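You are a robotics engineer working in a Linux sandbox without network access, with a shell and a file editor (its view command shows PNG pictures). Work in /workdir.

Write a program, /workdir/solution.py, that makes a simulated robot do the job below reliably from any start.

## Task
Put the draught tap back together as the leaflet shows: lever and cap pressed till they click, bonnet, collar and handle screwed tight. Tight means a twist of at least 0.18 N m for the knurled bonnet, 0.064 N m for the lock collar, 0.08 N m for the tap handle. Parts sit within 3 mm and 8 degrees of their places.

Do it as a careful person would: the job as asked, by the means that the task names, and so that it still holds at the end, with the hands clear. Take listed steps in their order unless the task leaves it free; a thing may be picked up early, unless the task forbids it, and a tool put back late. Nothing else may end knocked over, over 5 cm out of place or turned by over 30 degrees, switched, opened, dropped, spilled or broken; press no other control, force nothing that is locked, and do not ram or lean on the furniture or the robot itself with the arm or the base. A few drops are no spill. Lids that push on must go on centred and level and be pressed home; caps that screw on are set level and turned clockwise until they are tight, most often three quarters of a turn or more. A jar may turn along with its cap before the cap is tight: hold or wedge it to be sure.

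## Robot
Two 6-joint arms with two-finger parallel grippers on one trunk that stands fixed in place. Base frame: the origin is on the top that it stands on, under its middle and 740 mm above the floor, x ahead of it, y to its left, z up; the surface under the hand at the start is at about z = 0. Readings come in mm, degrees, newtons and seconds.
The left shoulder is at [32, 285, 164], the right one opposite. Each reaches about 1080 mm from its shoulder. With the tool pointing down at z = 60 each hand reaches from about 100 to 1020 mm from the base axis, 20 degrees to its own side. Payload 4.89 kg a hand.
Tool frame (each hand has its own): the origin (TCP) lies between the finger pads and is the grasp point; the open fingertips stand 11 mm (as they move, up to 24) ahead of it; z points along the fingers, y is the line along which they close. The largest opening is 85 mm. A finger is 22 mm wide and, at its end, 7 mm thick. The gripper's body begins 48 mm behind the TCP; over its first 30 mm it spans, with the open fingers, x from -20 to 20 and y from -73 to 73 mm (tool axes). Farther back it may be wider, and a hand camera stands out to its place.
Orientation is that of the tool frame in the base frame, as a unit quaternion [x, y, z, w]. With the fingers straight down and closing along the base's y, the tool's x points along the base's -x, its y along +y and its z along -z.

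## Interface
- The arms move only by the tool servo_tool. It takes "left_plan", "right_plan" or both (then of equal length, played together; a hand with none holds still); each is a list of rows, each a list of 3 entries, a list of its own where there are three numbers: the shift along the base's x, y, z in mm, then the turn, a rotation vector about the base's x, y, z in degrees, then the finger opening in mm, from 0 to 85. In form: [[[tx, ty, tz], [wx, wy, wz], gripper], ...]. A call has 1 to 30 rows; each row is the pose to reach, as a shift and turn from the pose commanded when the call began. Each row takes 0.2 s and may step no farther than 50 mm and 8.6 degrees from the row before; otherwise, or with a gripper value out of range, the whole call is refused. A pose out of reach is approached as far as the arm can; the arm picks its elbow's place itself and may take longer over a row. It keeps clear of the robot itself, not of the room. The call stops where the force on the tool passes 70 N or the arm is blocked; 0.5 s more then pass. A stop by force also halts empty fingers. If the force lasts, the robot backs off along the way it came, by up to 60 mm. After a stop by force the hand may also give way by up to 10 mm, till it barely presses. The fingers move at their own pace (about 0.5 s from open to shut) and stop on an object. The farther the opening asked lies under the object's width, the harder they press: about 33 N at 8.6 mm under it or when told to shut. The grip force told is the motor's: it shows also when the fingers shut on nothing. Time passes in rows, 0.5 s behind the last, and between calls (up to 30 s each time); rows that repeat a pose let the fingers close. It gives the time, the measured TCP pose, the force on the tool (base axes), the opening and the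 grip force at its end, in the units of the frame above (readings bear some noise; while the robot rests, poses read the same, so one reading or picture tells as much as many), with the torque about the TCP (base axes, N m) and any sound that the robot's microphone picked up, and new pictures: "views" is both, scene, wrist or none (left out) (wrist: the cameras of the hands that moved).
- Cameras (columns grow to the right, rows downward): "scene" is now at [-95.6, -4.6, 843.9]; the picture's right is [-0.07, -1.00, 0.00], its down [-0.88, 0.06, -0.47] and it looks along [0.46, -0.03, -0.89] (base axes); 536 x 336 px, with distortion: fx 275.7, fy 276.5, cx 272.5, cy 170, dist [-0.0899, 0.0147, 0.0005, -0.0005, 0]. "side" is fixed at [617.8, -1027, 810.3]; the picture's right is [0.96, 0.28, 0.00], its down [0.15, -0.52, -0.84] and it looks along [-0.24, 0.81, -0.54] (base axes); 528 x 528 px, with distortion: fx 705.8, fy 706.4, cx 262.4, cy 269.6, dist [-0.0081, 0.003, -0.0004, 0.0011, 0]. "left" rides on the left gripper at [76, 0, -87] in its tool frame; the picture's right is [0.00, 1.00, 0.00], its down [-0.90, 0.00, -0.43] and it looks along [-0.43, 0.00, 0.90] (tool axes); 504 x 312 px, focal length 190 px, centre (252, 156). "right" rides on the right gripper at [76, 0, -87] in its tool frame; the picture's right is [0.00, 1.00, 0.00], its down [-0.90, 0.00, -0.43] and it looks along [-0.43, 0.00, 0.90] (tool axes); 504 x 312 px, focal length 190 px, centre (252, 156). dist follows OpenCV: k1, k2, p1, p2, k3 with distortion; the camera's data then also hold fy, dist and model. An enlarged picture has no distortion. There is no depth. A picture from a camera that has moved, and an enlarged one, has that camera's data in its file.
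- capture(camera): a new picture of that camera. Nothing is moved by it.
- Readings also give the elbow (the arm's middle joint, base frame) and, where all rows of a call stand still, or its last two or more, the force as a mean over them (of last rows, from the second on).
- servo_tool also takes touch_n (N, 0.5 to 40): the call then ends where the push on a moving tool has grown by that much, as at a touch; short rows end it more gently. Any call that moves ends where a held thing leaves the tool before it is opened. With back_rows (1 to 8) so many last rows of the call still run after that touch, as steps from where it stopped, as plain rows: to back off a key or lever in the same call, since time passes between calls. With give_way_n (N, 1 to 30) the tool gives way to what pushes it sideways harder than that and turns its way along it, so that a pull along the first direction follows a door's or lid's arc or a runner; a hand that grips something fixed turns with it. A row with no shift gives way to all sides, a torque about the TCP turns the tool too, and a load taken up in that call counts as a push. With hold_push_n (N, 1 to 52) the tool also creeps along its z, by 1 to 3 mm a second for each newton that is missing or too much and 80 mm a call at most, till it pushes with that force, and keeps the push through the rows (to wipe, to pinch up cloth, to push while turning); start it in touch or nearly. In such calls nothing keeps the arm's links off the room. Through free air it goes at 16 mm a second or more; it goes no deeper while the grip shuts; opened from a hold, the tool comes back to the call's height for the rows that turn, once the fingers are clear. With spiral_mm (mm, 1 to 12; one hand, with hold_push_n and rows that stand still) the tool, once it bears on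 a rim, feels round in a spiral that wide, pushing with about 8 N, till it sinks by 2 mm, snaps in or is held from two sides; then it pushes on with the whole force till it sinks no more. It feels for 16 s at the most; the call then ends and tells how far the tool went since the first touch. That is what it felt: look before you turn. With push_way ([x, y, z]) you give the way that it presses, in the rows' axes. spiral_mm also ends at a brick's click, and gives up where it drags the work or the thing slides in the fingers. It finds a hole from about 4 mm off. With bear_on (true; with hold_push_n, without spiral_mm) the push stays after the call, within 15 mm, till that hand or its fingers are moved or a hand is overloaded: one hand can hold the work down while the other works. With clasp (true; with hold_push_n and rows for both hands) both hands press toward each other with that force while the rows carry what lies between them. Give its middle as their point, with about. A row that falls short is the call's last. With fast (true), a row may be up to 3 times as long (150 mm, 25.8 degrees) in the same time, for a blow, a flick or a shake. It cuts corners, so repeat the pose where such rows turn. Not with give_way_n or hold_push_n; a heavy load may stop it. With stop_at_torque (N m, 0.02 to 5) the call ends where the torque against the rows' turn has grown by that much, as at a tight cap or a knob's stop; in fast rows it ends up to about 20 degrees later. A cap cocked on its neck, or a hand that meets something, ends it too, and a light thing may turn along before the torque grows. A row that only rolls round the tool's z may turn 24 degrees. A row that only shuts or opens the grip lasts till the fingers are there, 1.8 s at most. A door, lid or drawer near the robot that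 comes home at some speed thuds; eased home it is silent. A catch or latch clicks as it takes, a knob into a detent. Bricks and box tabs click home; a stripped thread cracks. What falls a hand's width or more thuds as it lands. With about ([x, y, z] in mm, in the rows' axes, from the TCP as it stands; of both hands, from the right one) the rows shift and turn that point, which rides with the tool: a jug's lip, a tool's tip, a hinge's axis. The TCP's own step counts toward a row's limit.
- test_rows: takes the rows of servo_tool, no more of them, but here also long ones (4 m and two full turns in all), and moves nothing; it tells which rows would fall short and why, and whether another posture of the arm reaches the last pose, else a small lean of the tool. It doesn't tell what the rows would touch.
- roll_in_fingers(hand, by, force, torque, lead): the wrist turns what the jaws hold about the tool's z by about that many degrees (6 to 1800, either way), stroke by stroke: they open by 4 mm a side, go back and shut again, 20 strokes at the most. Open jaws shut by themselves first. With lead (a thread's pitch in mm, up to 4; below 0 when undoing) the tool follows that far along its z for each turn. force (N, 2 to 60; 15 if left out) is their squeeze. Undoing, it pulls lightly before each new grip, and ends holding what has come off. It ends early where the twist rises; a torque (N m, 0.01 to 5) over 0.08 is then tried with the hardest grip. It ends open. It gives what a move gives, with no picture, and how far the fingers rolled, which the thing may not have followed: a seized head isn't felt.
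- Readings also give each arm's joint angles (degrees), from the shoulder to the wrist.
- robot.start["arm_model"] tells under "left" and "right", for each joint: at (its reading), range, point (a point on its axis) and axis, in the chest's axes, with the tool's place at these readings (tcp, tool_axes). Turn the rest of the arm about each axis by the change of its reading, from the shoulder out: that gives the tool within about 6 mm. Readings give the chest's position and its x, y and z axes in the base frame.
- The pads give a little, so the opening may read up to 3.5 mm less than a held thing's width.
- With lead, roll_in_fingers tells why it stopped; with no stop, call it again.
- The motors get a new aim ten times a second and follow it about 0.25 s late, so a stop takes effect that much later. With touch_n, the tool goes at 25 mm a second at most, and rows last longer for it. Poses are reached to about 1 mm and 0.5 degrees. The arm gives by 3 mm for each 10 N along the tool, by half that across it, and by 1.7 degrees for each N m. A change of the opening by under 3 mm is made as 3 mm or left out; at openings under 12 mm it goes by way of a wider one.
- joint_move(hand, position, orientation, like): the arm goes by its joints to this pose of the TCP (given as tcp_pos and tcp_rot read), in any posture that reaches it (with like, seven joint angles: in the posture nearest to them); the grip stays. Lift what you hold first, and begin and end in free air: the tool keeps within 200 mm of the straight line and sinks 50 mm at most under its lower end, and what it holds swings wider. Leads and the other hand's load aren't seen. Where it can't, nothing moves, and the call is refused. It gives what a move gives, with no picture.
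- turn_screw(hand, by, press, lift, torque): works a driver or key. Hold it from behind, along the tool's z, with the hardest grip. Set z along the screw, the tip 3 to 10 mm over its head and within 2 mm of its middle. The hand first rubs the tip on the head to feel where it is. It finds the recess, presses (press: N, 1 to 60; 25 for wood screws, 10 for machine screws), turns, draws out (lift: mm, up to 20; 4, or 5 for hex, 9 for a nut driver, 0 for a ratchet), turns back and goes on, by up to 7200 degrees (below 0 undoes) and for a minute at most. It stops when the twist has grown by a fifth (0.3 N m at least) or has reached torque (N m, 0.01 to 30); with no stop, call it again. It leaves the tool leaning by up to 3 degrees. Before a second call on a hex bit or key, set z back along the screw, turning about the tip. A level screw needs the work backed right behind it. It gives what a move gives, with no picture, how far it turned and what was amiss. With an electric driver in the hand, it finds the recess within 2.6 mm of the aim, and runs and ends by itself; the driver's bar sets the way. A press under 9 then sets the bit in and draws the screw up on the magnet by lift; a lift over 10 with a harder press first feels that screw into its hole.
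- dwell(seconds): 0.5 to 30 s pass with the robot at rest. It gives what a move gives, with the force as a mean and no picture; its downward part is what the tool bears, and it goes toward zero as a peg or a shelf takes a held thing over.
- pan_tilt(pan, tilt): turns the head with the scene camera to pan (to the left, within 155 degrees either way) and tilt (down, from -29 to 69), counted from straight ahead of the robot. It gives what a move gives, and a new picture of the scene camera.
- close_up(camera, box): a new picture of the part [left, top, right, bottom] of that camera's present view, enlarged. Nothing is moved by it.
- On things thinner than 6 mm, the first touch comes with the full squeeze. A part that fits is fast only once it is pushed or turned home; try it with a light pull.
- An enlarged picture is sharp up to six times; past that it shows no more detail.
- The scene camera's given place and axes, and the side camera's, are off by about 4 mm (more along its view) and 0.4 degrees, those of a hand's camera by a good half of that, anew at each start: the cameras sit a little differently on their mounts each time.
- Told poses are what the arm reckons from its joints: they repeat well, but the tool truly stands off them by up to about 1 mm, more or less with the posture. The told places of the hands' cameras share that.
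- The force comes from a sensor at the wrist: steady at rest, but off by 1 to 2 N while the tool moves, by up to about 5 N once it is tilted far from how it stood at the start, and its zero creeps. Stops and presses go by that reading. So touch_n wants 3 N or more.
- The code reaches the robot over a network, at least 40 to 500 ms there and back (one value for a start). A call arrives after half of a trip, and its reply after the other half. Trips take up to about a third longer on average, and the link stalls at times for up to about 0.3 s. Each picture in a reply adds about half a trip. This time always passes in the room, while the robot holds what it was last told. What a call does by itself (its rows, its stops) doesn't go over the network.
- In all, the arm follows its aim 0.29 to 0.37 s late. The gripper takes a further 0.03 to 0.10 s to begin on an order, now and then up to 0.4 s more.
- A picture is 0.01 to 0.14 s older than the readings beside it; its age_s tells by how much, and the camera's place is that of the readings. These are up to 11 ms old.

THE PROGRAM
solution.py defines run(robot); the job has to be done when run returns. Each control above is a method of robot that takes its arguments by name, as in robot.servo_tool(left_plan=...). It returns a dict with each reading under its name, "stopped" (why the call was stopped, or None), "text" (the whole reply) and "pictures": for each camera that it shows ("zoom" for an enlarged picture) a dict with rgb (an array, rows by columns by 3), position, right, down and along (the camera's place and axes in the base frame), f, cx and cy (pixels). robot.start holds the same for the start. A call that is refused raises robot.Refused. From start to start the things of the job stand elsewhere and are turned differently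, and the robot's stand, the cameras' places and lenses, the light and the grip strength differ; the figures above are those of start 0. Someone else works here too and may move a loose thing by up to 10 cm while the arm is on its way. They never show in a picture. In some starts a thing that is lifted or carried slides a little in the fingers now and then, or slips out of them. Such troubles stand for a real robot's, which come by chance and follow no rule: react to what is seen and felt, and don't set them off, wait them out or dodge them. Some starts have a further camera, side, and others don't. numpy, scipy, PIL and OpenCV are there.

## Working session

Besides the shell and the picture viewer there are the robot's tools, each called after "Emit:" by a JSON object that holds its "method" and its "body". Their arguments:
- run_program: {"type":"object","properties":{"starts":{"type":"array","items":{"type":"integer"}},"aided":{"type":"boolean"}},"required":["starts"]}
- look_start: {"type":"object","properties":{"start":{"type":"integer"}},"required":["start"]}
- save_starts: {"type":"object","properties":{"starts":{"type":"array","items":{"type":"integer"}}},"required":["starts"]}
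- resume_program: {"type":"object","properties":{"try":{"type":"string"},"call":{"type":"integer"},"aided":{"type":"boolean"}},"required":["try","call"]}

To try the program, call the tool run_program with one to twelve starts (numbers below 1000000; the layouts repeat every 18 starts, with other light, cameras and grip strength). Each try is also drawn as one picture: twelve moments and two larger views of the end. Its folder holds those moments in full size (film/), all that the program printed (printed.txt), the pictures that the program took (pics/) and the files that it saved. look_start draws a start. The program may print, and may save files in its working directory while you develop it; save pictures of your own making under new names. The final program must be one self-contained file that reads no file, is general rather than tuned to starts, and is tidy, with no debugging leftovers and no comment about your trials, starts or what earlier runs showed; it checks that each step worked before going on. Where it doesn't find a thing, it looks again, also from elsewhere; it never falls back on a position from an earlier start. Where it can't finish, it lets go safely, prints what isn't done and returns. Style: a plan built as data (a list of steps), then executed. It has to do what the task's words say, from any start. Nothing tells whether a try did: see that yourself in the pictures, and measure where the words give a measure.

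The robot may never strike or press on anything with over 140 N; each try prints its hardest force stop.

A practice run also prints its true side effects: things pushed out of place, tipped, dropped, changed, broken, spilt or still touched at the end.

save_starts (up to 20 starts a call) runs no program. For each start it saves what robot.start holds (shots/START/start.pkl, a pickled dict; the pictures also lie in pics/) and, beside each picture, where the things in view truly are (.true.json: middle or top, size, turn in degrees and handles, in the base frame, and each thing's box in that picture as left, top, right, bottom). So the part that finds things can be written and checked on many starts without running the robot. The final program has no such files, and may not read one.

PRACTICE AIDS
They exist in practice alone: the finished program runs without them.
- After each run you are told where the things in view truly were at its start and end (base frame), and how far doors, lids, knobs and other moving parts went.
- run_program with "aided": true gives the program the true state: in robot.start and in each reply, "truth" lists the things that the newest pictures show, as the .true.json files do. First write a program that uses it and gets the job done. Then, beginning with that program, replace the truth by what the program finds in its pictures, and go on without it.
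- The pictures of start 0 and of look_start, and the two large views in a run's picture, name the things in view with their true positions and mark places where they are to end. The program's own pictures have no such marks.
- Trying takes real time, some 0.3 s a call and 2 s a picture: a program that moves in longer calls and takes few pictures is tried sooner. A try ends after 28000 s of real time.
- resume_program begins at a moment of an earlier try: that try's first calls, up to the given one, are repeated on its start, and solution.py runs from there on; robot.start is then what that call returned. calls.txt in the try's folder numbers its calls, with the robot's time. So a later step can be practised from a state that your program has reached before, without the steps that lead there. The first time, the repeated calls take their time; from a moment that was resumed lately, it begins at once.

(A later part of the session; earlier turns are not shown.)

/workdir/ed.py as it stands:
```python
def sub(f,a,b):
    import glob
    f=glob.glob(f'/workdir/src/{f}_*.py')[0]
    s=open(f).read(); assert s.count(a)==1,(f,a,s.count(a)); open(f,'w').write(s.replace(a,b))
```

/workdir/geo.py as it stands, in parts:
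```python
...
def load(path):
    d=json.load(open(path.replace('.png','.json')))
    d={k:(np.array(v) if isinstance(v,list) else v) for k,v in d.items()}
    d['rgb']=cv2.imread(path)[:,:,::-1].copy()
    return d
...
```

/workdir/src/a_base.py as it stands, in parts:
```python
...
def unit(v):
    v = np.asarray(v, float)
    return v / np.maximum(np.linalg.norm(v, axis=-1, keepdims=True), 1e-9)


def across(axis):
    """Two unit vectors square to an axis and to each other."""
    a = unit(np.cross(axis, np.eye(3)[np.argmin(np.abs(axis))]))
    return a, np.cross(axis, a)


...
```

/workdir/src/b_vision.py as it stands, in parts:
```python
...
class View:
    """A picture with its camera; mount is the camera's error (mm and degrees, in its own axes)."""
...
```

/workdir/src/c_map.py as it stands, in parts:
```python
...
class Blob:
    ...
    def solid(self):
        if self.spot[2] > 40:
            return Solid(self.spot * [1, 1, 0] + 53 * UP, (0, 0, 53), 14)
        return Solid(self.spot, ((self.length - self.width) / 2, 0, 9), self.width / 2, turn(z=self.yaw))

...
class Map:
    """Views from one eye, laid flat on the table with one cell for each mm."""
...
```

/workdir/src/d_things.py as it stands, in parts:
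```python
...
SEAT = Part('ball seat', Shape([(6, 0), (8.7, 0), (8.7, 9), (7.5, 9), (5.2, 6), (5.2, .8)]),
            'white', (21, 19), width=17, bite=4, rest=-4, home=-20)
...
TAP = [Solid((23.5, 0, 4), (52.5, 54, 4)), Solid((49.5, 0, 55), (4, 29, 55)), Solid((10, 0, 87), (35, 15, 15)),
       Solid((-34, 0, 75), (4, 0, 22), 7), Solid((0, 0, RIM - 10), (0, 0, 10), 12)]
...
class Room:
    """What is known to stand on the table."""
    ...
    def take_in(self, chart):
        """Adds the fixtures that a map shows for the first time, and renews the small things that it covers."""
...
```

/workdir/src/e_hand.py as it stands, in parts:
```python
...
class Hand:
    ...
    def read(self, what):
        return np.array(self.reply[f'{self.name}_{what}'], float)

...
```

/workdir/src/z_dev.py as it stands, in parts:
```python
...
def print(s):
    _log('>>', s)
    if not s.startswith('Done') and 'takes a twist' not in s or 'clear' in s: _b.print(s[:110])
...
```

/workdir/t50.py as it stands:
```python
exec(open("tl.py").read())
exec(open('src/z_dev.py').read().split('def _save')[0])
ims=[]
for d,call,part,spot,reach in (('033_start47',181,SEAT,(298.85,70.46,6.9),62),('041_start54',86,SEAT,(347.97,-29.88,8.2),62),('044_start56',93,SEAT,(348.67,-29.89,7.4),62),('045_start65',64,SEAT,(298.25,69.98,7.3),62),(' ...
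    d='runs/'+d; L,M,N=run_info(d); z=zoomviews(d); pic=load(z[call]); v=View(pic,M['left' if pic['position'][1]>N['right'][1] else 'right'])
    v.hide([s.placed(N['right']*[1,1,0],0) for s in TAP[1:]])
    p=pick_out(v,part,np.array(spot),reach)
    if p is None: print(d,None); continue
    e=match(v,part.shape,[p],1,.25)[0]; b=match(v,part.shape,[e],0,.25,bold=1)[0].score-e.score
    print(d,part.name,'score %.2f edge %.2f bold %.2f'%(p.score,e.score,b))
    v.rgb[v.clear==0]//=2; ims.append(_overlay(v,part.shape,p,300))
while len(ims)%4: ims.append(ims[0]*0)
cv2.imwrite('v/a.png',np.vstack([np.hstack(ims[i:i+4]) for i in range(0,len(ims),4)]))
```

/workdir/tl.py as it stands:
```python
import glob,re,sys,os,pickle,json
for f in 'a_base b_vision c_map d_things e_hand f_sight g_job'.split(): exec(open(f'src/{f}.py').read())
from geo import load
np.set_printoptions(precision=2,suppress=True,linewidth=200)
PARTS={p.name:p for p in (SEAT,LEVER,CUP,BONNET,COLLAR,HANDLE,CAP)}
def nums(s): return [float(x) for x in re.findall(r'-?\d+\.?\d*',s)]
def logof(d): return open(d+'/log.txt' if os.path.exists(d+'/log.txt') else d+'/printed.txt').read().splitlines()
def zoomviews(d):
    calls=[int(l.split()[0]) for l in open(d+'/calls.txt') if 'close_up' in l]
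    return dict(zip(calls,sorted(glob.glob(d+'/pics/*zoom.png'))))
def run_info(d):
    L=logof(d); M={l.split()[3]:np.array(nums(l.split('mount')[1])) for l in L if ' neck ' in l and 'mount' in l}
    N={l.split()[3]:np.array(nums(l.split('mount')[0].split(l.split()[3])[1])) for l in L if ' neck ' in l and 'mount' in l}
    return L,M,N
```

View /workdir/v/a.png

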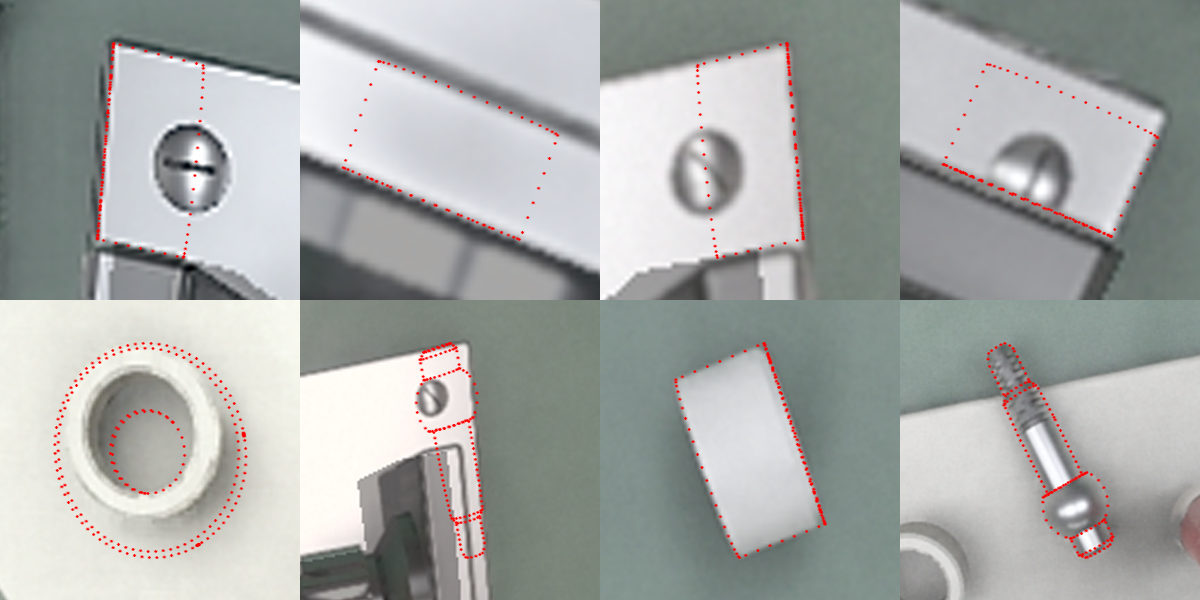

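```bash
cd /workdir && python - <<'EOF'
from ed import sub
sub('b', '''        """Points and tangents of the creases and outlines that show from the eye."""''', '''        """Points and tangents of the creases and outlines that show from the eye, each place in its view counted once."""''')
sub('b', '''        shown = ~self.solid[row, col].any(1)
''', '''        shown = np.flatnonzero(~self.solid[row, col].any(1))
        cells = np.round(unit(points[shown] - e) @ np.transpose(across(unit(e))) * np.linalg.norm(e) / (.8 * gap))
        shown = shown[np.unique(cells @ [1, 1000], return_index=True)[1]]
''')
EOF
python t50.py; (OMP_NUM_THREADS=1 python t49.py 0 2 > v/r0.txt & OMP_NUM_THREADS=1 python t49.py 1 2 > v/r1.txt; wait); cat v/r0.txt v/r1.txt | sort | grep -v "033_start4[27]" | cut -c1-220
```

```text
runs/033_start47 None
runs/041_start54 ball seat score 0.54 edge 0.55 bold 0.13
runs/044_start56 ball seat score 0.48 edge 0.49 bold 0.22
runs/045_start65 ball seat score 0.41 edge 0.40 bold 0.19
runs/039_start59 bonnet score 0.20 edge 0.31 bold 0.31
runs/033_start47 ball lever score 0.17 edge 0.22 bold 0.31
runs/045_start62 ball seat score 0.71 edge 0.76 bold 0.16
runs/045_start68 ball lever score 0.32 edge 0.33 bold 0.34
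DIFF 033_start52 353 cap True [351.66  24.48  -0.3 ] mid [347.17  20.61   8.82] slant 1.1 yaw -67 score 0.74 -> (array([348.91,  25.8 ,  12.38]), 1, -88, 0.69)
DIFF 038_start50 77 ball lever False [ 325.28 -247.73    9.4 ] mid [ 343.18 -251.31   12.37] slant 96.7 yaw -176 score 0.24 -> (array([ 343.44, -251.71,   12.98]), 97, 9, 0.34)
DIFF 038_start50 84 ball lever True [ 343.18 -251.31    9.4 ] mid [ 344.24 -251.61   14.25] slant 96.9 yaw 9 score 0.35 -> (array([ 344.51, -253.7 ,   13.26]), 97, 8, 0.29)
DIFF 039_start54 79 ball seat True [ 284.1  -231.19    0.3 ] mid [ 283.32 -230.46    6.43] slant 4.1 yaw 4 score 0.61 -> (array([ 283.33, -230.45,    6.3 ]), 176, -177, 0.65)
DIFF 039_start56 227 bonnet True [160.75  82.39  -0.7 ] mid [162.01  73.28   9.58] slant 6.7 yaw -14 score 0.50 -> (array([161.99,  73.22,   7.08]), 180, 175, 0.56)
DIFF 039_start56 284 bonnet True [219.53 119.92  -0.7 ] mid [220.21 117.41   5.69] slant 0.5 yaw -179 score 0.39 -> (array([220.16, 118.25,   6.94]), 180, 15, 0.53)
DIFF 039_start56 302 bonnet True [220.2  119.94  -0.7 ] mid [211.77 107.71   9.33] slant 6.8 yaw -129 score 0.52 -> (array([211.9 , 107.67,   6.15]), 180, 165, 0.59)
DIFF 039_start56 392 bonnet True [219.83 120.21  -0.7 ] mid [214.63 112.39   9.52] slant 9.3 yaw -85 score 0.50 -> (array([214.75, 112.28,   6.38]), 180, -123, 0.57)
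DIFF 039_start59 205 bonnet True [340.06 199.94   0.3 ] mid [313.45 177.49   9.42] slant 0.5 yaw -3 score 0.46 -> (array([313.83, 177.64,   5.22]), 179, 180, 0.55)
DIFF 039_start59 224 bonnet True [179.89  79.67   0.3 ] mid [172.27  78.7    9.72] slant 3.1 yaw 146 score 0.43 -> (array([172.59,  78.44,   6.69]), 179, 170, 0.52)
DIFF 039_start69 300 bonnet True [220.06 119.91  -0.3 ] mid [213.88 111.8    5.16] slant 179.4 yaw -115 score 0.49 -> (array([213.74, 111.77,  10.05]), 6, 91, 0.45)
DIFF 040_start72 205 bonnet True [173.  -13.   -0.6] mid [173.08 -11.96   7.1 ] slant 2.3 yaw -82 score 0.41 -> (array([173.12, -13.15,   5.65]), 179, -58, 0.59)
DIFF 040_start72 220 lock collar True [472.96  87.17  -0.6 ] mid [474.95  86.49   4.93] slant 1.2 yaw 95 score 0.74 -> (array([473.11,  88.83,   7.32]), 1, 81, 0.75)
DIFF 040_start72 310 cap True [ 324.34 -158.77   -0.6 ] mid [ 318.72 -160.29    9.76] slant 2.5 yaw 79 score 0.61 -> (array([ 318.59, -160.31,   10.95]), 177, -155, 0.73)
DIFF 040_start72 57 ball seat False [159.11  24.9   -0.6 ] mid [161.79  24.     5.98] slant 1.2 yaw 2 score 0.74 -> (array([163.83,  26.16,   8.64]), 0, 33, 0.71)
DIFF 040_start72 92 ball seat True [336.  209.   -0.6] mid [335.59 208.45   5.74] slant 4.7 yaw -63 score 0.64 -> (array([335.57, 208.52,   5.07]), 176, 118, 0.72)
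DIFF 040_start77 110 ball seat True [ 400.  -245.    -0.4] mid [ 399.89 -245.63    5.52] slant 4.4 yaw 67 score 0.64 -> (array([ 399.9 , -245.68,    4.66]), 177, -106, 0.71)
DIFF 040_start87 102 ball seat True [ 404.  -418.     0.1] mid [ 404.27 -417.75    6.46] slant 4.6 yaw 10 score 0.64 -> (array([ 404.2 , -417.76,    5.64]), 176, -171, 0.72)
DIFF 041_start54 142 ball seat False [ 289.88 -235.64    0.2 ] mid [ 290.17 -236.79    5.91] slant 4.5 yaw 75 score 0.61 -> (array([ 290.19, -236.78,    5.85]), 176, -104, 0.64)
DIFF 041_start54 154 ball seat True [ 290.17 -236.79    0.2 ] mid [ 290.11 -236.93    5.99] slant 3.9 yaw 72 score 0.61 -> (array([ 290.13, -236.9 ,    6.03]), 176, -107, 0.63)
DIFF 041_start61 118 ball seat True [379.87 239.97  -1.3 ] mid [379.54 238.89   7.09] slant 4.7 yaw -69 score 0.55 -> (array([379.65, 238.77,   7.39]), 177, 97, 0.6)
DIFF 041_start61 414 lock collar True [114.    44.82  -1.3 ] mid [114.25  44.21   6.15] slant 1.0 yaw 114 score 0.74 -> (array([114.93,  47.43,   7.9 ]), 1, 103, 0.72)
DIFF 041_start61 84 ball seat True [344.92 202.07  -1.3 ] mid [345.39 201.05   6.9 ] slant 4.8 yaw -44 score 0.59 -> (array([345.49, 200.97,   7.07]), 177, 140, 0.62)
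DIFF 041_start87 78 ball seat False [248.67 -29.84   8.2 ] mid [294.99 -71.82  17.76] slant 90.1 yaw -2 score 0.35 -> (array([204.01,  -7.74,  25.81]), 105, -1, 0.45)
DIFF 044_start59 205 bonnet True [339.85 200.15   0.3 ] mid [323.75 186.12  10.29] slant 1.2 yaw -160 score 0.47 -> (array([324.05, 186.07,   5.96]), 179, -159, 0.57)
DIFF 044_start61 84 ball seat False [341.87 232.73  -1.4 ] mid [343.37 231.26   7.18] slant 4.4 yaw -44 score 0.57 -> (array([343.46, 231.17,   7.52]), 178, 146, 0.6)
DIFF 044_start61 96 ball seat True [284.35 247.81  -1.4 ] mid [284.69 247.15   7.14] slant 5.2 yaw -43 score 0.58 -> (array([284.72, 247.12,   7.12]), 176, 138, 0.62)
DIFF 044_start64 167 ball lever True [140.43 -80.23  -0.4 ] mid [141.27 -80.08   4.99] slant 97.4 yaw 90 score 0.47 -> (array([137.4 , -79.28,   6.13]), 97, 90, 0.5)
DIFF 044_start64 89 ball seat False [264.33 243.08  -0.4 ] mid [264.84 242.87   5.55] slant 4.3 yaw -29 score 0.59 -> (array([264.93, 242.8 ,   5.84]), 177, 159, 0.61)
DIFF 044_start87 116 ball seat True [ 460.29 -279.79    0.3 ] mid [ 460.67 -279.03   10.86] slant 90.0 yaw -60 score 0.59 -> (array([ 460.71, -278.99,   11.35]), 90, 120, 0.62)
DIFF 044_start87 82 ball seat False [ 268.88 -323.87    0.3 ] mid [ 268.08 -324.19    6.25] slant 5.0 yaw 90 score 0.64 -> (array([ 268.09, -324.23,    5.73]), 175, -90, 0.69)
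DIFF 044_start87 94 ball seat True [ 304.71 -387.19    0.3 ] mid [ 304.81 -388.17    5.95] slant 5.0 yaw 73 score 0.64 -> (array([ 304.82, -388.19,    5.46]), 176, -105, 0.69)
DIFF 045_start60 99 ball seat True [420.38 320.38  -0.4 ] mid [424.74 320.28   9.64] slant 91.1 yaw -90 score 0.67 -> (array([424.72, 320.37,   8.67]), 90, 89, 0.67)
DIFF 045_start61 118 ball seat True [380.38 239.67  -1.3 ] mid [378.9  238.18   7.23] slant 4.9 yaw -62 score 0.54 -> (array([378.98, 238.07,   7.38]), 177, 108, 0.6)
DIFF 045_start61 136 ball seat True [380.11 239.91  -1.3 ] mid [379.87 239.55   9.22] slant 87.3 yaw 90 score 0.55 -> (array([379.9 , 239.84,  10.05]), 90, -90, 0.64)
DIFF 045_start61 151 ball seat True [379.7  280.14  -1.3 ] mid [376.07 274.44   7.  ] slant 5.4 yaw -23 score 0.57 -> (array([376.17, 274.34,   7.17]), 176, 169, 0.61)
DIFF 045_start61 344 bonnet True [190.69 -30.15  -1.3 ] mid [194.73 -33.14  12.84] slant 90.2 yaw 138 score 0.29 -> (array([198.09, -33.64,  14.02]), 90, 138, 0.29)
DIFF 045_start61 707 cap True [ 340.09 -320.03   -1.3 ] mid [ 360.42 -314.74    9.7 ] slant 4.6 yaw 179 score 0.60 -> (array([ 360.31, -314.68,   11.3 ]), 179, 65, 0.71)
DIFF 045_start61 84 ball seat True [342.82 229.24  -1.3 ] mid [344.33 227.67   7.09] slant 3.8 yaw -50 score 0.55 -> (array([344.4 , 227.55,   7.41]), 178, 149, 0.6)
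DIFF 045_start62 101 ball seat True [300.1  159.82  -0.4 ] mid [298.92 159.03  11.58] slant 90.7 yaw 30 score 0.67 -> (array([299.02, 159.11,  11.12]), 90, -150, 0.71)
DIFF 045_start62 136 ball lever True [198.47 -57.54  -0.4 ] mid [196.45 -58.23   4.69] slant 97.0 yaw -157 score 0.33 -> (array([194.56, -59.41,   2.92]), 97, -157, 0.35)
DIFF 045_start62 365 lock collar True [112.27  47.2   -0.4 ] mid [112.02  47.92   5.71] slant 1.2 yaw 93 score 0.78 -> (array([110.66,  46.18,   7.4 ]), 1, 107, 0.77)
DIFF 045_start62 444 handle False [159.76   0.06  -0.4 ] mid [146.2   22.87  23.07] slant 75.0 yaw -47 score 0.35 -> (array([135.65,  30.66,   8.49]), 88, -47, 0.59)
DIFF 045_start62 83 ball seat True [105.98  52.53  -0.4 ] mid [105.65  53.35   5.22] slant 4.1 yaw -95 score 0.64 -> (array([105.64,  53.37,   4.6 ]), 176, 86, 0.72)
DIFF 045_start68 235 bonnet True [340.   320.03  -0.6 ] mid [364.22 292.65   9.18] slant 0.2 yaw 166 score 0.51 -> (array([364.09, 293.27,   5.98]), 179, -116, 0.56)
LOST 033_start41 91 ball lever False [348.37  20.87   7.4 ] mid [393.14  50.41  14.93] slant 96.9 yaw -88 score 0.31 -> None
NEW 033_start50 77 ball lever False [ 325.32 -247.71    9.5 ] None -> (array([ 343.54, -250.7 ,   13.86]), 97, 7, 0.36)
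NEW 038_start46 188 bonnet False [140.1  79.5  -0.5] None -> (array([129.55,  80.78,   8.1 ]), 0, -98, 0.36)
NEW 038_start47 64 ball seat False [298.82  70.18   7.  ] None -> (array([341.63,  30.09,  32.35]), 89, 179, 0.51)
NEW 038_start53 65 ball seat False [347.87 -79.83   7.4 ] None -> (array([ 387.9 , -122.87,   16.4 ]), 87, 0, 0.46)
NEW 039_start56 206 bonnet False [ 405.23 -255.95    9.3 ] None -> (array([ 412.7 , -223.35,   15.94]), 0, -110, 0.19)
NEW 039_start59 258 bonnet False [219.95 119.64   0.3 ] None -> (array([222.71, 118.57,  14.62]), 90, 60, 0.35)
NEW 039_start59 279 bonnet False [ 437.32 -140.15   10.3 ] None -> (array([ 435.96, -109.55,   19.18]), 0, 17, 0.2)
NEW 039_start59 297 bonnet False [230.15 123.08   0.3 ] None -> (array([222.64, 118.4 ,  14.2 ]), 90, 60, 0.38)
NEW 039_start69 317 bonnet False [219.97 120.28  -0.3 ] None -> (array([219.23, 119.3 ,  15.01]), 89, -1, 0.4)
NEW 039_start69 338 bonnet False [ 287.71 -213.72    9.7 ] None -> (array([ 281.84, -186.45,   16.22]), 1, 102, 0.19)
NEW 040_start72 281 cap False [ 316.  -166.    -0.6] None -> (array([ 318.81, -160.11,   10.96]), 179, -48, 0.73)
NEW 040_start74 304 cap False [ 311.  -157.    -1.1] None -> (array([ 310.28, -157.62,   10.68]), 178, -84, 0.73)
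NEW 040_start87 266 cap False [368.    4.    0.1] None -> (array([367.59,   3.63,  10.49]), 178, 93, 0.73)
NEW 041_start54 86 ball seat False [347.97 -29.88   8.2 ] None -> (array([387.04, -33.07,  17.11]), 87, 0, 0.54)
NEW 041_start59 310 lock collar False [339.8 348.6   0.4] None -> (array([339.08, 351.51,   6.91]), 1, 72, 0.64)
NEW 041_start87 396 lock collar False [372.06 166.97   0.2 ] None -> (array([372.21, 166.71,   6.19]), 1, -6, 0.76)
NEW 044_start56 93 ball seat False [348.67 -29.89   7.4 ] None -> (array([393.86,  13.78,  18.42]), 80, 0, 0.48)
NEW 044_start87 756 handle False [ 400.06 -320.06    0.3 ] None -> (array([ 397.63, -290.09,    7.19]), 91, -90, 0.57)
NEW 045_start65 144 ball lever False [365.61  18.75  -0.7 ] None -> (array([365.74,  21.08,   2.57]), 97, 95, 0.31)
NEW 045_start65 165 ball lever False [298.25  69.98   7.3 ] None -> (array([363.07,  21.77,   9.05]), 113, 93, 0.24)
NEW 045_start65 176 ball lever False [378.31  16.09  -0.7 ] None -> (array([365.27,  22.12,   4.72]), 97, 96, 0.46)
NEW 045_start65 64 ball seat False [298.25  69.98   7.3 ] None -> (array([339.02,  27.4 ,  16.42]), 87, 0, 0.41)
NEW 045_start68 122 ball lever False [ 344.67 -248.55    9.4 ] None -> (array([ 344.39, -251.82,   14.57]), 97, 9, 0.32)
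{'none': 122, 'same': 291, 'LOST': 7, 'NEW': 14, 'DIFF': 25} 258.7986249923706
{'same': 298, 'none': 125, 'LOST': 6, 'NEW': 10, 'DIFF': 20} 261.2655186653137
```

```bash
cd /workdir && python - <<'EOF'
from ed import sub
sub('g', "if not part.sided and pose.axis @ self.left_way < -.5:", "if pose.axis @ self.left_way < -.5 and (not part.sided or part is SEAT and abs(pose.axis[2]) < .7):")
sub('d', "'tap': (TAP, range(0, 360, 10), (130, 130))", "'tap': (TAP, range(-40, 41, 10), (130, 130))")
sub('g', "np.arange(part.home - 2, part.rest + 8, 1.5)", "np.arange(part.home - 3.5, part.rest + 8, 1.5)")
EOF
cat > t51.py <<'EOF'
exec(open("tl.py").read())
k,n=int(sys.argv[1]),int(sys.argv[2])
NK={}
D=[d for d in sorted(glob.glob('runs/03[0-9]*')+glob.glob('runs/04[0145]*')) if os.path.exists(d+'/log.txt')]
for d in D:
    L,M,N=run_info(d)
    if 'right' in N: NK[int(d.split('start')[1])%18]=N['right']
done=set(); U=[]
for d in D[::-1]:
    s=int(d.split('start')[1])
    if s not in done: done.add(s); U.append(d)
find=Map.find
for d in U[k::n]:
    s=int(d.split('start')[1]); z=zoomviews(d); m=Map([View(load(z[c])) for c in sorted(z)[:4]]); room=Room()
    sc=[]
    import builtins
    def mx(*a,**kw):
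        r=builtins.max(*a,**kw)
        if isinstance(r,tuple) and len(r)==4: sc.append(round(float(r[0]),2))
        return r
    globals()['max']=mx; room.take_in(m); del globals()['max']
    t=room.places.get('tap'); print(s,s%18,sc[1::2],t and ((t[0]-NK[s%18])[:2].round(),float(t[1])),'far %.0f'%(room.far-NK[s%18][0]),len(room.blobs),flush=True)
EOF
(python t51.py 0 2 > v/r0.txt & python t51.py 1 2 > v/r1.txt; wait); cat v/r0.txt v/r1.txt | sort -n -k2 | sed 's/array//'
```

```text
54 0 [0.86, 0.73, 0.77] (([ 6., -2.]), 0.0) far 429 8
72 0 [0.84, 0.73, 0.78] (([4., 2.]), 2.0) far 429 9
37 1 [0.87, 0.77, 0.79] (([  9., -13.]), 0.0) far 464 8
55 1 [0.88, 0.76, 0.78] (([ 7., -1.]), 0.0) far 465 6
56 2 [0.87, 0.79, 0.75] (([-1., -6.]), 0.0) far 429 7
74 2 [0.73, 0.79, 0.75] (([-5., -2.]), 0.0) far 429 7
39 3 [0.82, 0.8, 0.8] (([-7., -8.]), 0.0) far 452 7
57 3 [0.76, 0.78, 0.82] (([7., 6.]), 0.0) far 476 8
40 4 [0.82, 0.72, 0.64] (([-6., -4.]), 0.0) far 414 7
41 5 [0.81, 0.78, 0.7] (([-5.,  1.]), 0.0) far 415 9
59 5 [0.83, 0.76, 0.76] (([3., 5.]), 0.0) far 429 6
77 5 [0.78, 0.8, 0.75] (([1., 7.]), 0.0) far 429 6
42 6 [0.89, 0.83, 0.77] (([2., 2.]), 0.0) far 414 8
60 6 [0.83, 0.74, 0.73] (([-0., -4.]), 0.0) far 429 9
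43 7 [0.88, 0.82, 0.71] (([2., 1.]), 0.0) far 416 7
61 7 [0.85, 0.77, 0.72] (([2., 3.]), 0.0) far 430 7
44 8 [0.87, 0.77, 0.77] (([1., 5.]), 0.0) far 413 8
62 8 [0.86, 0.73, 0.77] (([-11.,   7.]), 0.0) far 429 10
45 9 [0.84, 0.73, 0.77] (([-10.,   5.]), 0.0) far 415 6
46 10 [0.75, 0.8, 0.75] (([ 4., -4.]), 0.0) far 463 7
64 10 [0.73, 0.23, 0.63] None far 451 7
47 11 [0.88, 0.83, 0.71] (([2., 3.]), 0.0) far 455 7
65 11 [0.82, 0.81, 0.74] (([14., -1.]), 0.0) far 473 6
48 12 [0.86, 0.73, 0.73] (([6., 3.]), 0.0) far 412 7
49 13 [0.87, 0.79, 0.72] (([2., 3.]), 0.0) far 456 8
67 13 [0.88, 0.79, 0.75] (([8., 1.]), 0.0) far 466 7
85 13 [0.85, 0.77, 0.67] (([-6.,  3.]), 0.0) far 446 8
50 14 [0.83, 0.78, 0.77] (([ 1., -2.]), 0.0) far 417 6
68 14 [0.84, 0.79, 0.73] (([-3.,  2.]), 0.0) far 429 8
51 15 [0.83, 0.8, 0.69] (([-3.,  6.]), 0.0) far 451 7
69 15 [0.85, 0.77, 0.72] (([3., 2.]), 2.0) far 459 7
87 15 [0.82, 0.79, 0.77] (([1., 0.]), 0.0) far 461 7
52 16 [0.89, 0.81, 0.76] (([3., 2.]), 0.0) far 457 7
53 17 [0.91, 0.79, 0.82] (([0., 4.]), 0.0) far 416 7
```

```bash
cd /workdir && ls && wc -l src/* && cat build.sh && ./build.sh dev && wc -l solution.py
```

```text
build.sh
dbg.py
e1.py
e2.py
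e3.py
e4.py
e5.py
ed.py
geo.py
h.py
last.py
layouts.pkl
lg.sh
lib0.py
main.py
mont.py
ov.py
pics
runs
shapes.py
shots
solution.py
src
start0
t1.py
t10.py
t11.py
t12.py
t13.py
t14.py
t15.py
t16.py
t17.py
t18.py
t19.py
t2.py
t20.py
t21.py
t22.py
t23.py
t24.py
t25.py
t26.py
t27.py
t28.py
t29.py
t3.py
t30.py
t31.py
t32.py
t33.py
t34.py
t4.py
t40.py
t41.py
t42.py
t43.py
t44.py
t45.py
t46.py
t47.py
t48.py
t49.py
t5.py
t50.py
t51.py
t6.py
t7.py
t8.py
t9.py
tint.pkl
tl.py
v
vis0.py
x_drop.py
x_flex.py
x_flip.py
x_self.py
x_shapes.py
   66 src/a_base.py
  223 src/b_vision.py
  117 src/c_map.py
  145 src/d_things.py
  220 src/e_hand.py
   78 src/f_sight.py
  534 src/g_job.py
   88 src/z_dev.py
 1471 total
#!/bin/bash
cd /workdir
if [ "$1" = final ]; then cat src/[a-g]_*.py > solution.py; else cat src/[a-g]_*.py src/z_dev.py $2 > solution.py; fi
python -c "import ast;ast.parse(open('solution.py').read())" && wc -l solution.py
1471 solution.py
1471 solution.py
```

```bash
cd /workdir && cat src/a_base.py src/b_vision.py
```

```text
"""Puts a draught tap back together: seat, lever, cup, bonnet, collar, handle and cap, in the leaflet's order.

Lengths are in mm, angles in degrees, forces in N and torques in N m, all in the robot's base frame.
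"""
from contextlib import suppress
from dataclasses import dataclass
from itertools import product

import cv2
import numpy as np
from scipy.ndimage import gaussian_filter1d
from scipy.optimize import least_squares
from scipy.spatial.transform import Rotation as Rot

# ---------------------------------------------------------------- geometry

UP = np.array([0., 0., 1.])
CIRCLE = np.array([(np.cos(a), np.sin(a)) for a in np.radians(range(0, 360, 10))])


def unit(v):
    v = np.asarray(v, float)
    return v / np.maximum(np.linalg.norm(v, axis=-1, keepdims=True), 1e-9)


def across(axis):
    """Two unit vectors square to an axis and to each other."""
    a = unit(np.cross(axis, np.eye(3)[np.argmin(np.abs(axis))]))
    return a, np.cross(axis, a)


def turn(x=0., y=0., z=0.):
    """The matrix of a rotation vector."""
    return Rot.from_rotvec([x, y, z], degrees=True).as_matrix()


def slant(axis):
    """The angle of a direction from the upright."""
    return np.degrees(np.arccos(np.clip(axis[2], -1, 1)))


def bearing(v):
    return np.degrees(np.arctan2(v[1], v[0]))


class Solid:
    """A block, swollen sideways by a radius; with no width and no depth it is a cylinder."""

    def __init__(self, middle, half, radius=0., axes=np.eye(3)):
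        self.middle, self.half, self.radius, self.axes = np.array(middle, float), np.array(half, float), radius, axes

    def placed(self, origin, yaw):
        return Solid(origin + turn(z=yaw) @ self.middle, self.half, self.radius, turn(z=yaw) @ self.axes)

    def distance(self, points):
        q = np.abs((points - self.middle) @ self.axes) - self.half
        side = np.hypot(np.maximum(q[..., 0], 0), np.maximum(q[..., 1], 0)) - self.radius
        side += np.minimum(np.maximum(q[..., 0], q[..., 1]), 0)
        return np.hypot(np.maximum(side, 0), np.maximum(q[..., 2], 0)) + np.minimum(np.maximum(side, q[..., 2]), 0)

    def corners(self):
        ring = [turn(z=a)[0] * self.radius for a in range(0, 360, 30)]
        local = [np.multiply(signs, self.half) + r for signs in product((-1, 1), repeat=3) for r in ring]
        return self.middle + np.array(local) @ self.axes.T


# ---------------------------------------------------------------- vision

FAIR, GOOD = .22, .42   # how well a shape's edges must fit a picture


class View:
    """A picture with its camera; mount is the camera's error (mm and degrees, in its own axes)."""

    def __init__(self, pic, mount=np.zeros(6)):
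        self.pic, self.rgb, self.dist = pic, np.ascontiguousarray(pic['rgb']), pic.get('dist')
        told = np.array([pic['right'], pic['down'], pic['along']], float).T
        self.eye = np.array(pic['position'], float) + told @ mount[:3]
        self.axes = told @ Rot.from_rotvec(mount[3:], degrees=True).as_matrix()
        self.f = np.array([pic['f'], pic.get('fy', pic['f'])], float)
        self.c, self.veils = np.array([pic['cx'], pic['cy']], float), []
        self.clear = np.pad(np.ones(np.subtract(self.rgb.shape[:2], 6), np.uint8), 3)

    def hide(self, solids):
        """Leaves out what the picture shows of these solids."""
        for solid in solids:
            cv2.fillConvexPoly(self.clear, cv2.convexHull(self.project(solid.corners()).clip(-9999, 9999).astype(np.int32)), 0)

    def pixel(self, point):
        """The length that a pixel covers at a point."""
        return np.linalg.norm(self.eye - point) / self.f[0]

    def project(self, points):
        q = (np.asarray(points, float) - self.eye) @ self.axes
        xy = q[..., :2] / np.maximum(q[..., 2:], 1e-3)
        if self.dist is not None:
            r2 = np.minimum((xy ** 2).sum(-1, keepdims=True), 2.5)
            xy = xy * (1 + self.dist[0] * r2 + self.dist[1] * r2 ** 2)
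        return self.c + self.f * xy

    def sees(self, points):
        uv = self.project(points).clip(0, np.array(self.rgb.shape[1::-1]) - 1).astype(int)
        return self.clear[uv[..., 1], uv[..., 0]] > 0

    def sample(self, points):
        uv = (self.project(points) - .5).astype(np.float32)
        return cv2.remap(self.rgb, uv[..., 0], uv[..., 1], cv2.INTER_LINEAR, borderMode=cv2.BORDER_REPLICATE)

    def onto(self, points, origin, normal=UP):
        """Where the lines of sight through the points meet a plane."""
        d = np.asarray(points, float) - self.eye
        return self.eye + d * (((origin - self.eye) @ normal) / (d @ normal))[..., None]


class Shape:
    """A turned part, given by its closed outline of (radius, height), anticlockwise."""

    def __init__(self, outline, faint=()):
        self.p = np.array(outline, float)
        self.step = np.roll(self.p, -1, 0) - self.p
        self.normal = unit(self.step[:, ::-1] * [1, -1])
        self.sharp = (self.normal * np.roll(self.normal, 1, 0)).sum(1) < .88
        self.sharp[list(faint)] = False
        self.radius, self.low, self.height = self.p[:, 0].max(), self.p[:, 1].min(), self.p[:, 1].max()
        solid = np.zeros((int((self.height - self.low) * 10) + 9, int(self.radius * 10) + 5), np.uint8)
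        cv2.fillPoly(solid, [np.round((self.p - [0, self.low - .4]) * 10).astype(np.int32)], 1)
        self.solid = cv2.erode(solid, np.ones((3, 3), np.uint8)) > 0

    def edges(self, base, axis, eye, gap=.6):
        """Points and tangents of the creases and outlines that show from the eye, each place in its view counted once."""
        frame = np.array([*across(axis), axis])
        e = frame @ (eye - base)
        far, toward = np.hypot(e[0], e[1]) + 1e-6, np.arctan2(e[1], e[0])
        offset = self.normal[:, 1] * (e[2] - self.p[:, 1]) - self.normal[:, 0] * self.p[:, 0]
        points, tangents = [], []
        for i, (r, z) in enumerate(self.p):
            t = np.linspace(0, 2 * np.pi, int(2 * np.pi * r / gap), endpoint=False)
            front = [self.normal[k, 0] * far * np.cos(t - toward) + offset[k] > 0 for k in (i - 1, i)]
            t = t[(front[0] != front[1]) | (self.sharp[i] & front[0])]
            points.append(np.c_[r * np.cos(t), r * np.sin(t), z + 0 * t])
            tangents.append(np.c_[-np.sin(t), np.cos(t), 0 * t])
            if r + self.step[i, 0] / 2 > .5 and abs(offset[i]) < abs(self.normal[i, 0]) * far:
                n = max(1, int(np.linalg.norm(self.step[i]) / gap))
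                line = self.p[i] + np.outer((np.arange(n) + .5) / n, self.step[i])
                for t in toward + np.arccos(-offset[i] / (self.normal[i, 0] * far)) * np.array([1, -1]):
                    side = np.array([[np.cos(t), np.sin(t), 0], [0, 0, 1]])
                    points.append(line @ side)
                    tangents.append(np.tile(unit(self.step[i]) @ side, (n, 1)))
        points, tangents = np.vstack(points), np.vstack(tangents)
        ray = points[:, None] + unit(e - points)[:, None] * np.arange(.5, 45, .7)[:, None]
        col = np.minimum(np.hypot(ray[..., 0], ray[..., 1]) * 10 + .5, self.solid.shape[1] - 1).astype(int)
        row = np.clip((ray[..., 2] - self.low + .45) * 10, 0, self.solid.shape[0] - 1).astype(int)
        shown = np.flatnonzero(~self.solid[row, col].any(1))
        cells = np.round(unit(points[shown] - e) @ np.transpose(across(unit(e))) * np.linalg.norm(e) / (.8 * gap))
        shown = shown[np.unique(cells @ [1, 1000], return_index=True)[1]]
        return base + points[shown] @ frame, tangents[shown] @ frame


class Patch:
    """The edge directions in a picture round a point, on a plane that faces the camera."""

    def __init__(self, view, centre, half, res):
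        self.view, self.centre, self.res, self.n = view, np.asarray(centre, float), res, int(half / res)
        self.normal = unit(view.eye - centre)
        self.basis = np.array(across(self.normal))
        ticks = np.arange(-self.n, self.n + 1) * res
        grid = self.centre + np.stack(np.meshgrid(ticks, ticks), -1) @ self.basis
        blur = max(res, .7 * view.pixel(centre))
        log = cv2.GaussianBlur(np.log(view.sample(grid).astype(np.float32) + 12), (0, 0), blur / res)
        gx, gy = cv2.Sobel(log, -1, 1, 0) * (blur / res / 8), cv2.Sobel(log, -1, 0, 1) * (blur / res / 8)
        size = np.sqrt((gx * gx + gy * gy).mean(2)) + 1e-6
        weight = view.sees(grid) / (size * (size + .04))
        self.field = ((gy * gy - gx * gx).mean(2) * weight, -2 * (gx * gy).mean(2) * weight)

    def flat(self, points):
        return (self.view.onto(points, self.centre, self.normal) - self.centre) @ self.basis.T / self.res

    def agreement(self, points, tangents, anchor):
        """For each place of the anchor, how well the picture's edges run along the model's."""
        at = self.flat(points)
        d = self.flat(points + .1 * tangents) - at
        twice, at = 2 * np.arctan2(d[:, 1], d[:, 0]), at - self.flat(anchor)
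        m = int(np.abs(at).max()) + 2
        cell, part = np.floor(at).astype(int) + m, at - np.floor(at)
        score = 0
        for field, value in zip(self.field, (np.cos(twice), np.sin(twice))):
            kernel = np.zeros((2 * m + 1, 2 * m + 1), np.float32)
            for dx, dy in np.ndindex(2, 2):
                share = np.abs((1 - dx - part[:, 0]) * (1 - dy - part[:, 1]))
                np.add.at(kernel, (cell[:, 1] + dy, cell[:, 0] + dx), share * value / len(at))
            score = score + cv2.filter2D(field.astype(np.float32), -1, kernel, borderType=cv2.BORDER_CONSTANT)
        return score

    def boldness(self, shape, pose, anchor):
        """For each place of the anchor, how much busier the picture is within the shape's outline than round it."""
        ring = CIRCLE @ across(pose.axis)
        rings = np.array([self.flat(pose.at(h) + r * ring) for r, h in shape.p]) - self.flat(anchor)
        m = int(np.abs(rings).max() + 5 / self.res) + 1
        outside = np.ones((2 * m + 1, 2 * m + 1), np.uint8)
        for pair in zip(rings, rings[1:]):
            cv2.fillConvexPoly(outside, cv2.convexHull(np.round(np.vstack(pair) + m).astype(np.int32)), 0)
        away = cv2.distanceTransform(outside, cv2.DIST_L2, 3) * self.res
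        inner, outer = away == 0, (away > 1.5) & (away < 5)
        return cv2.filter2D(np.hypot(*self.field), -1, (inner / inner.sum() - outer / outer.sum()).astype(np.float32))

    def best(self, score, reach):
        """The highest score within reach of the middle, and its place."""
        k = min(self.n, int(reach / self.res))
        score = score[self.n - k:self.n + k + 1, self.n - k:self.n + k + 1]
        y, x = np.unravel_index(score.argmax(), score.shape)
        return float(score[y, x]), self.centre + (np.array([x, y]) - k) * self.res @ self.basis


def snap(view, points, tangents, reach):
    """The picture's nearest edge beside each model point: its place, the way across it and its weight."""
    normals = unit(np.cross(tangents, view.eye - points))
    blur = max(.08, .7 * view.pixel(points[0]))
    s = np.arange(-reach - 3 * blur, reach + 3 * blur, .03)
    line = points[:, None] + normals[:, None] * s[:, None]
    log = sum(np.log(view.sample(line + tangents[:, None] * t).astype(np.float32) + 12) for t in (-.25, 0, .25)) / 3
    slope = np.linalg.norm(gaussian_filter1d(log, blur / .03, axis=1, order=1), axis=2) * blur / .03
    strength = slope / (slope + .06) * ((slope >= np.roll(slope, 1, 1)) & (slope > np.roll(slope, -1, 1)))
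    best = (strength * np.exp(-(s / reach) ** 2) * (np.abs(s) < reach)).argmax(1)
    each = np.arange(len(points))
    clear = np.all([view.sees(points)] + [veil.distance(points) > 0 for veil in view.veils], axis=0)
    return line[each, best], normals, strength[each, best] * clear


@dataclass
class Pose:
    """A turned part's place: the middle of its base, and its axis from there."""
    base: np.ndarray
    axis: np.ndarray
    score: float = 0.

    def at(self, height):
        return self.base + height * self.axis

    def flipped(self, height):
        return Pose(self.at(height), -self.axis, self.score)

    def out_of(self, pos, rot):
        return Pose(pos + rot @ self.base, rot @ self.axis, self.score)

    def into(self, pos, rot):
        return Pose((self.base - pos) @ rot, self.axis @ rot, self.score)


def match(view, shape, poses, reach, res, bold=0):
    """Slides each pose across the view to where it fits best, its boldness counted so many times; gives them back, best first."""
    middle = (shape.low + shape.height) / 2
    half = reach + np.hypot(shape.radius, shape.height - middle) + (7 if bold else 3)
    patch, found = Patch(view, poses[0].at(middle), half, res), []
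    for pose in poses:
        anchor = pose.at(middle)
        scores = patch.agreement(*shape.edges(pose.base, pose.axis, view.eye), anchor)
        score, seen = patch.best(scores + bold * patch.boldness(shape, pose, anchor) if bold else scores, reach)
        found.append(Pose(pose.base + view.onto(seen, anchor) - anchor, pose.axis, score))
    return sorted(found, key=lambda pose: -pose.score)


def refine(views, shape, pose, spread, frame=np.eye(3)):
    """Fits a pose to the views' edges; spread tells how far it may shift along and turn about the frame's axes."""
    middle, x = (shape.low + shape.height) / 2, np.zeros(6)

    def changed(y):
        axis = turn(*frame @ y[3:]) @ pose.axis
        return pose.at(middle) + frame @ y[:3] - middle * axis, axis

    for reach in (.8, .5, .3):
        base, axis = changed(x)
        edges = [shape.edges(base, axis, view.eye) for view in views]
        seen = [(points, *snap(view, points, tangents, reach)) for view, (points, tangents) in zip(views, edges)]
        points, found, normals, weight = (np.concatenate(a) for a in zip(*seen))

        def miss(y):
            b, a = changed(y)
            return ((b + Rot.from_rotvec(np.cross(axis, a)).apply(points - base) - found) * normals).sum(1)

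        x = least_squares(lambda y: np.r_[miss(y) * weight / .15, 3 * y / spread], x, loss='soft_l1').x
    return Pose(*changed(x), float((weight * np.exp(-(miss(x) / .2) ** 2)).mean()))


def meeting(eyes, points):
    """The point nearest to the lines of sight from the eyes through the points."""
    sideways = [np.eye(3) - np.outer(d, d) for d in unit(np.subtract(points, eyes))]
    return np.linalg.solve(sum(sideways), sum(m @ eye for m, eye in zip(sideways, eyes)))
```

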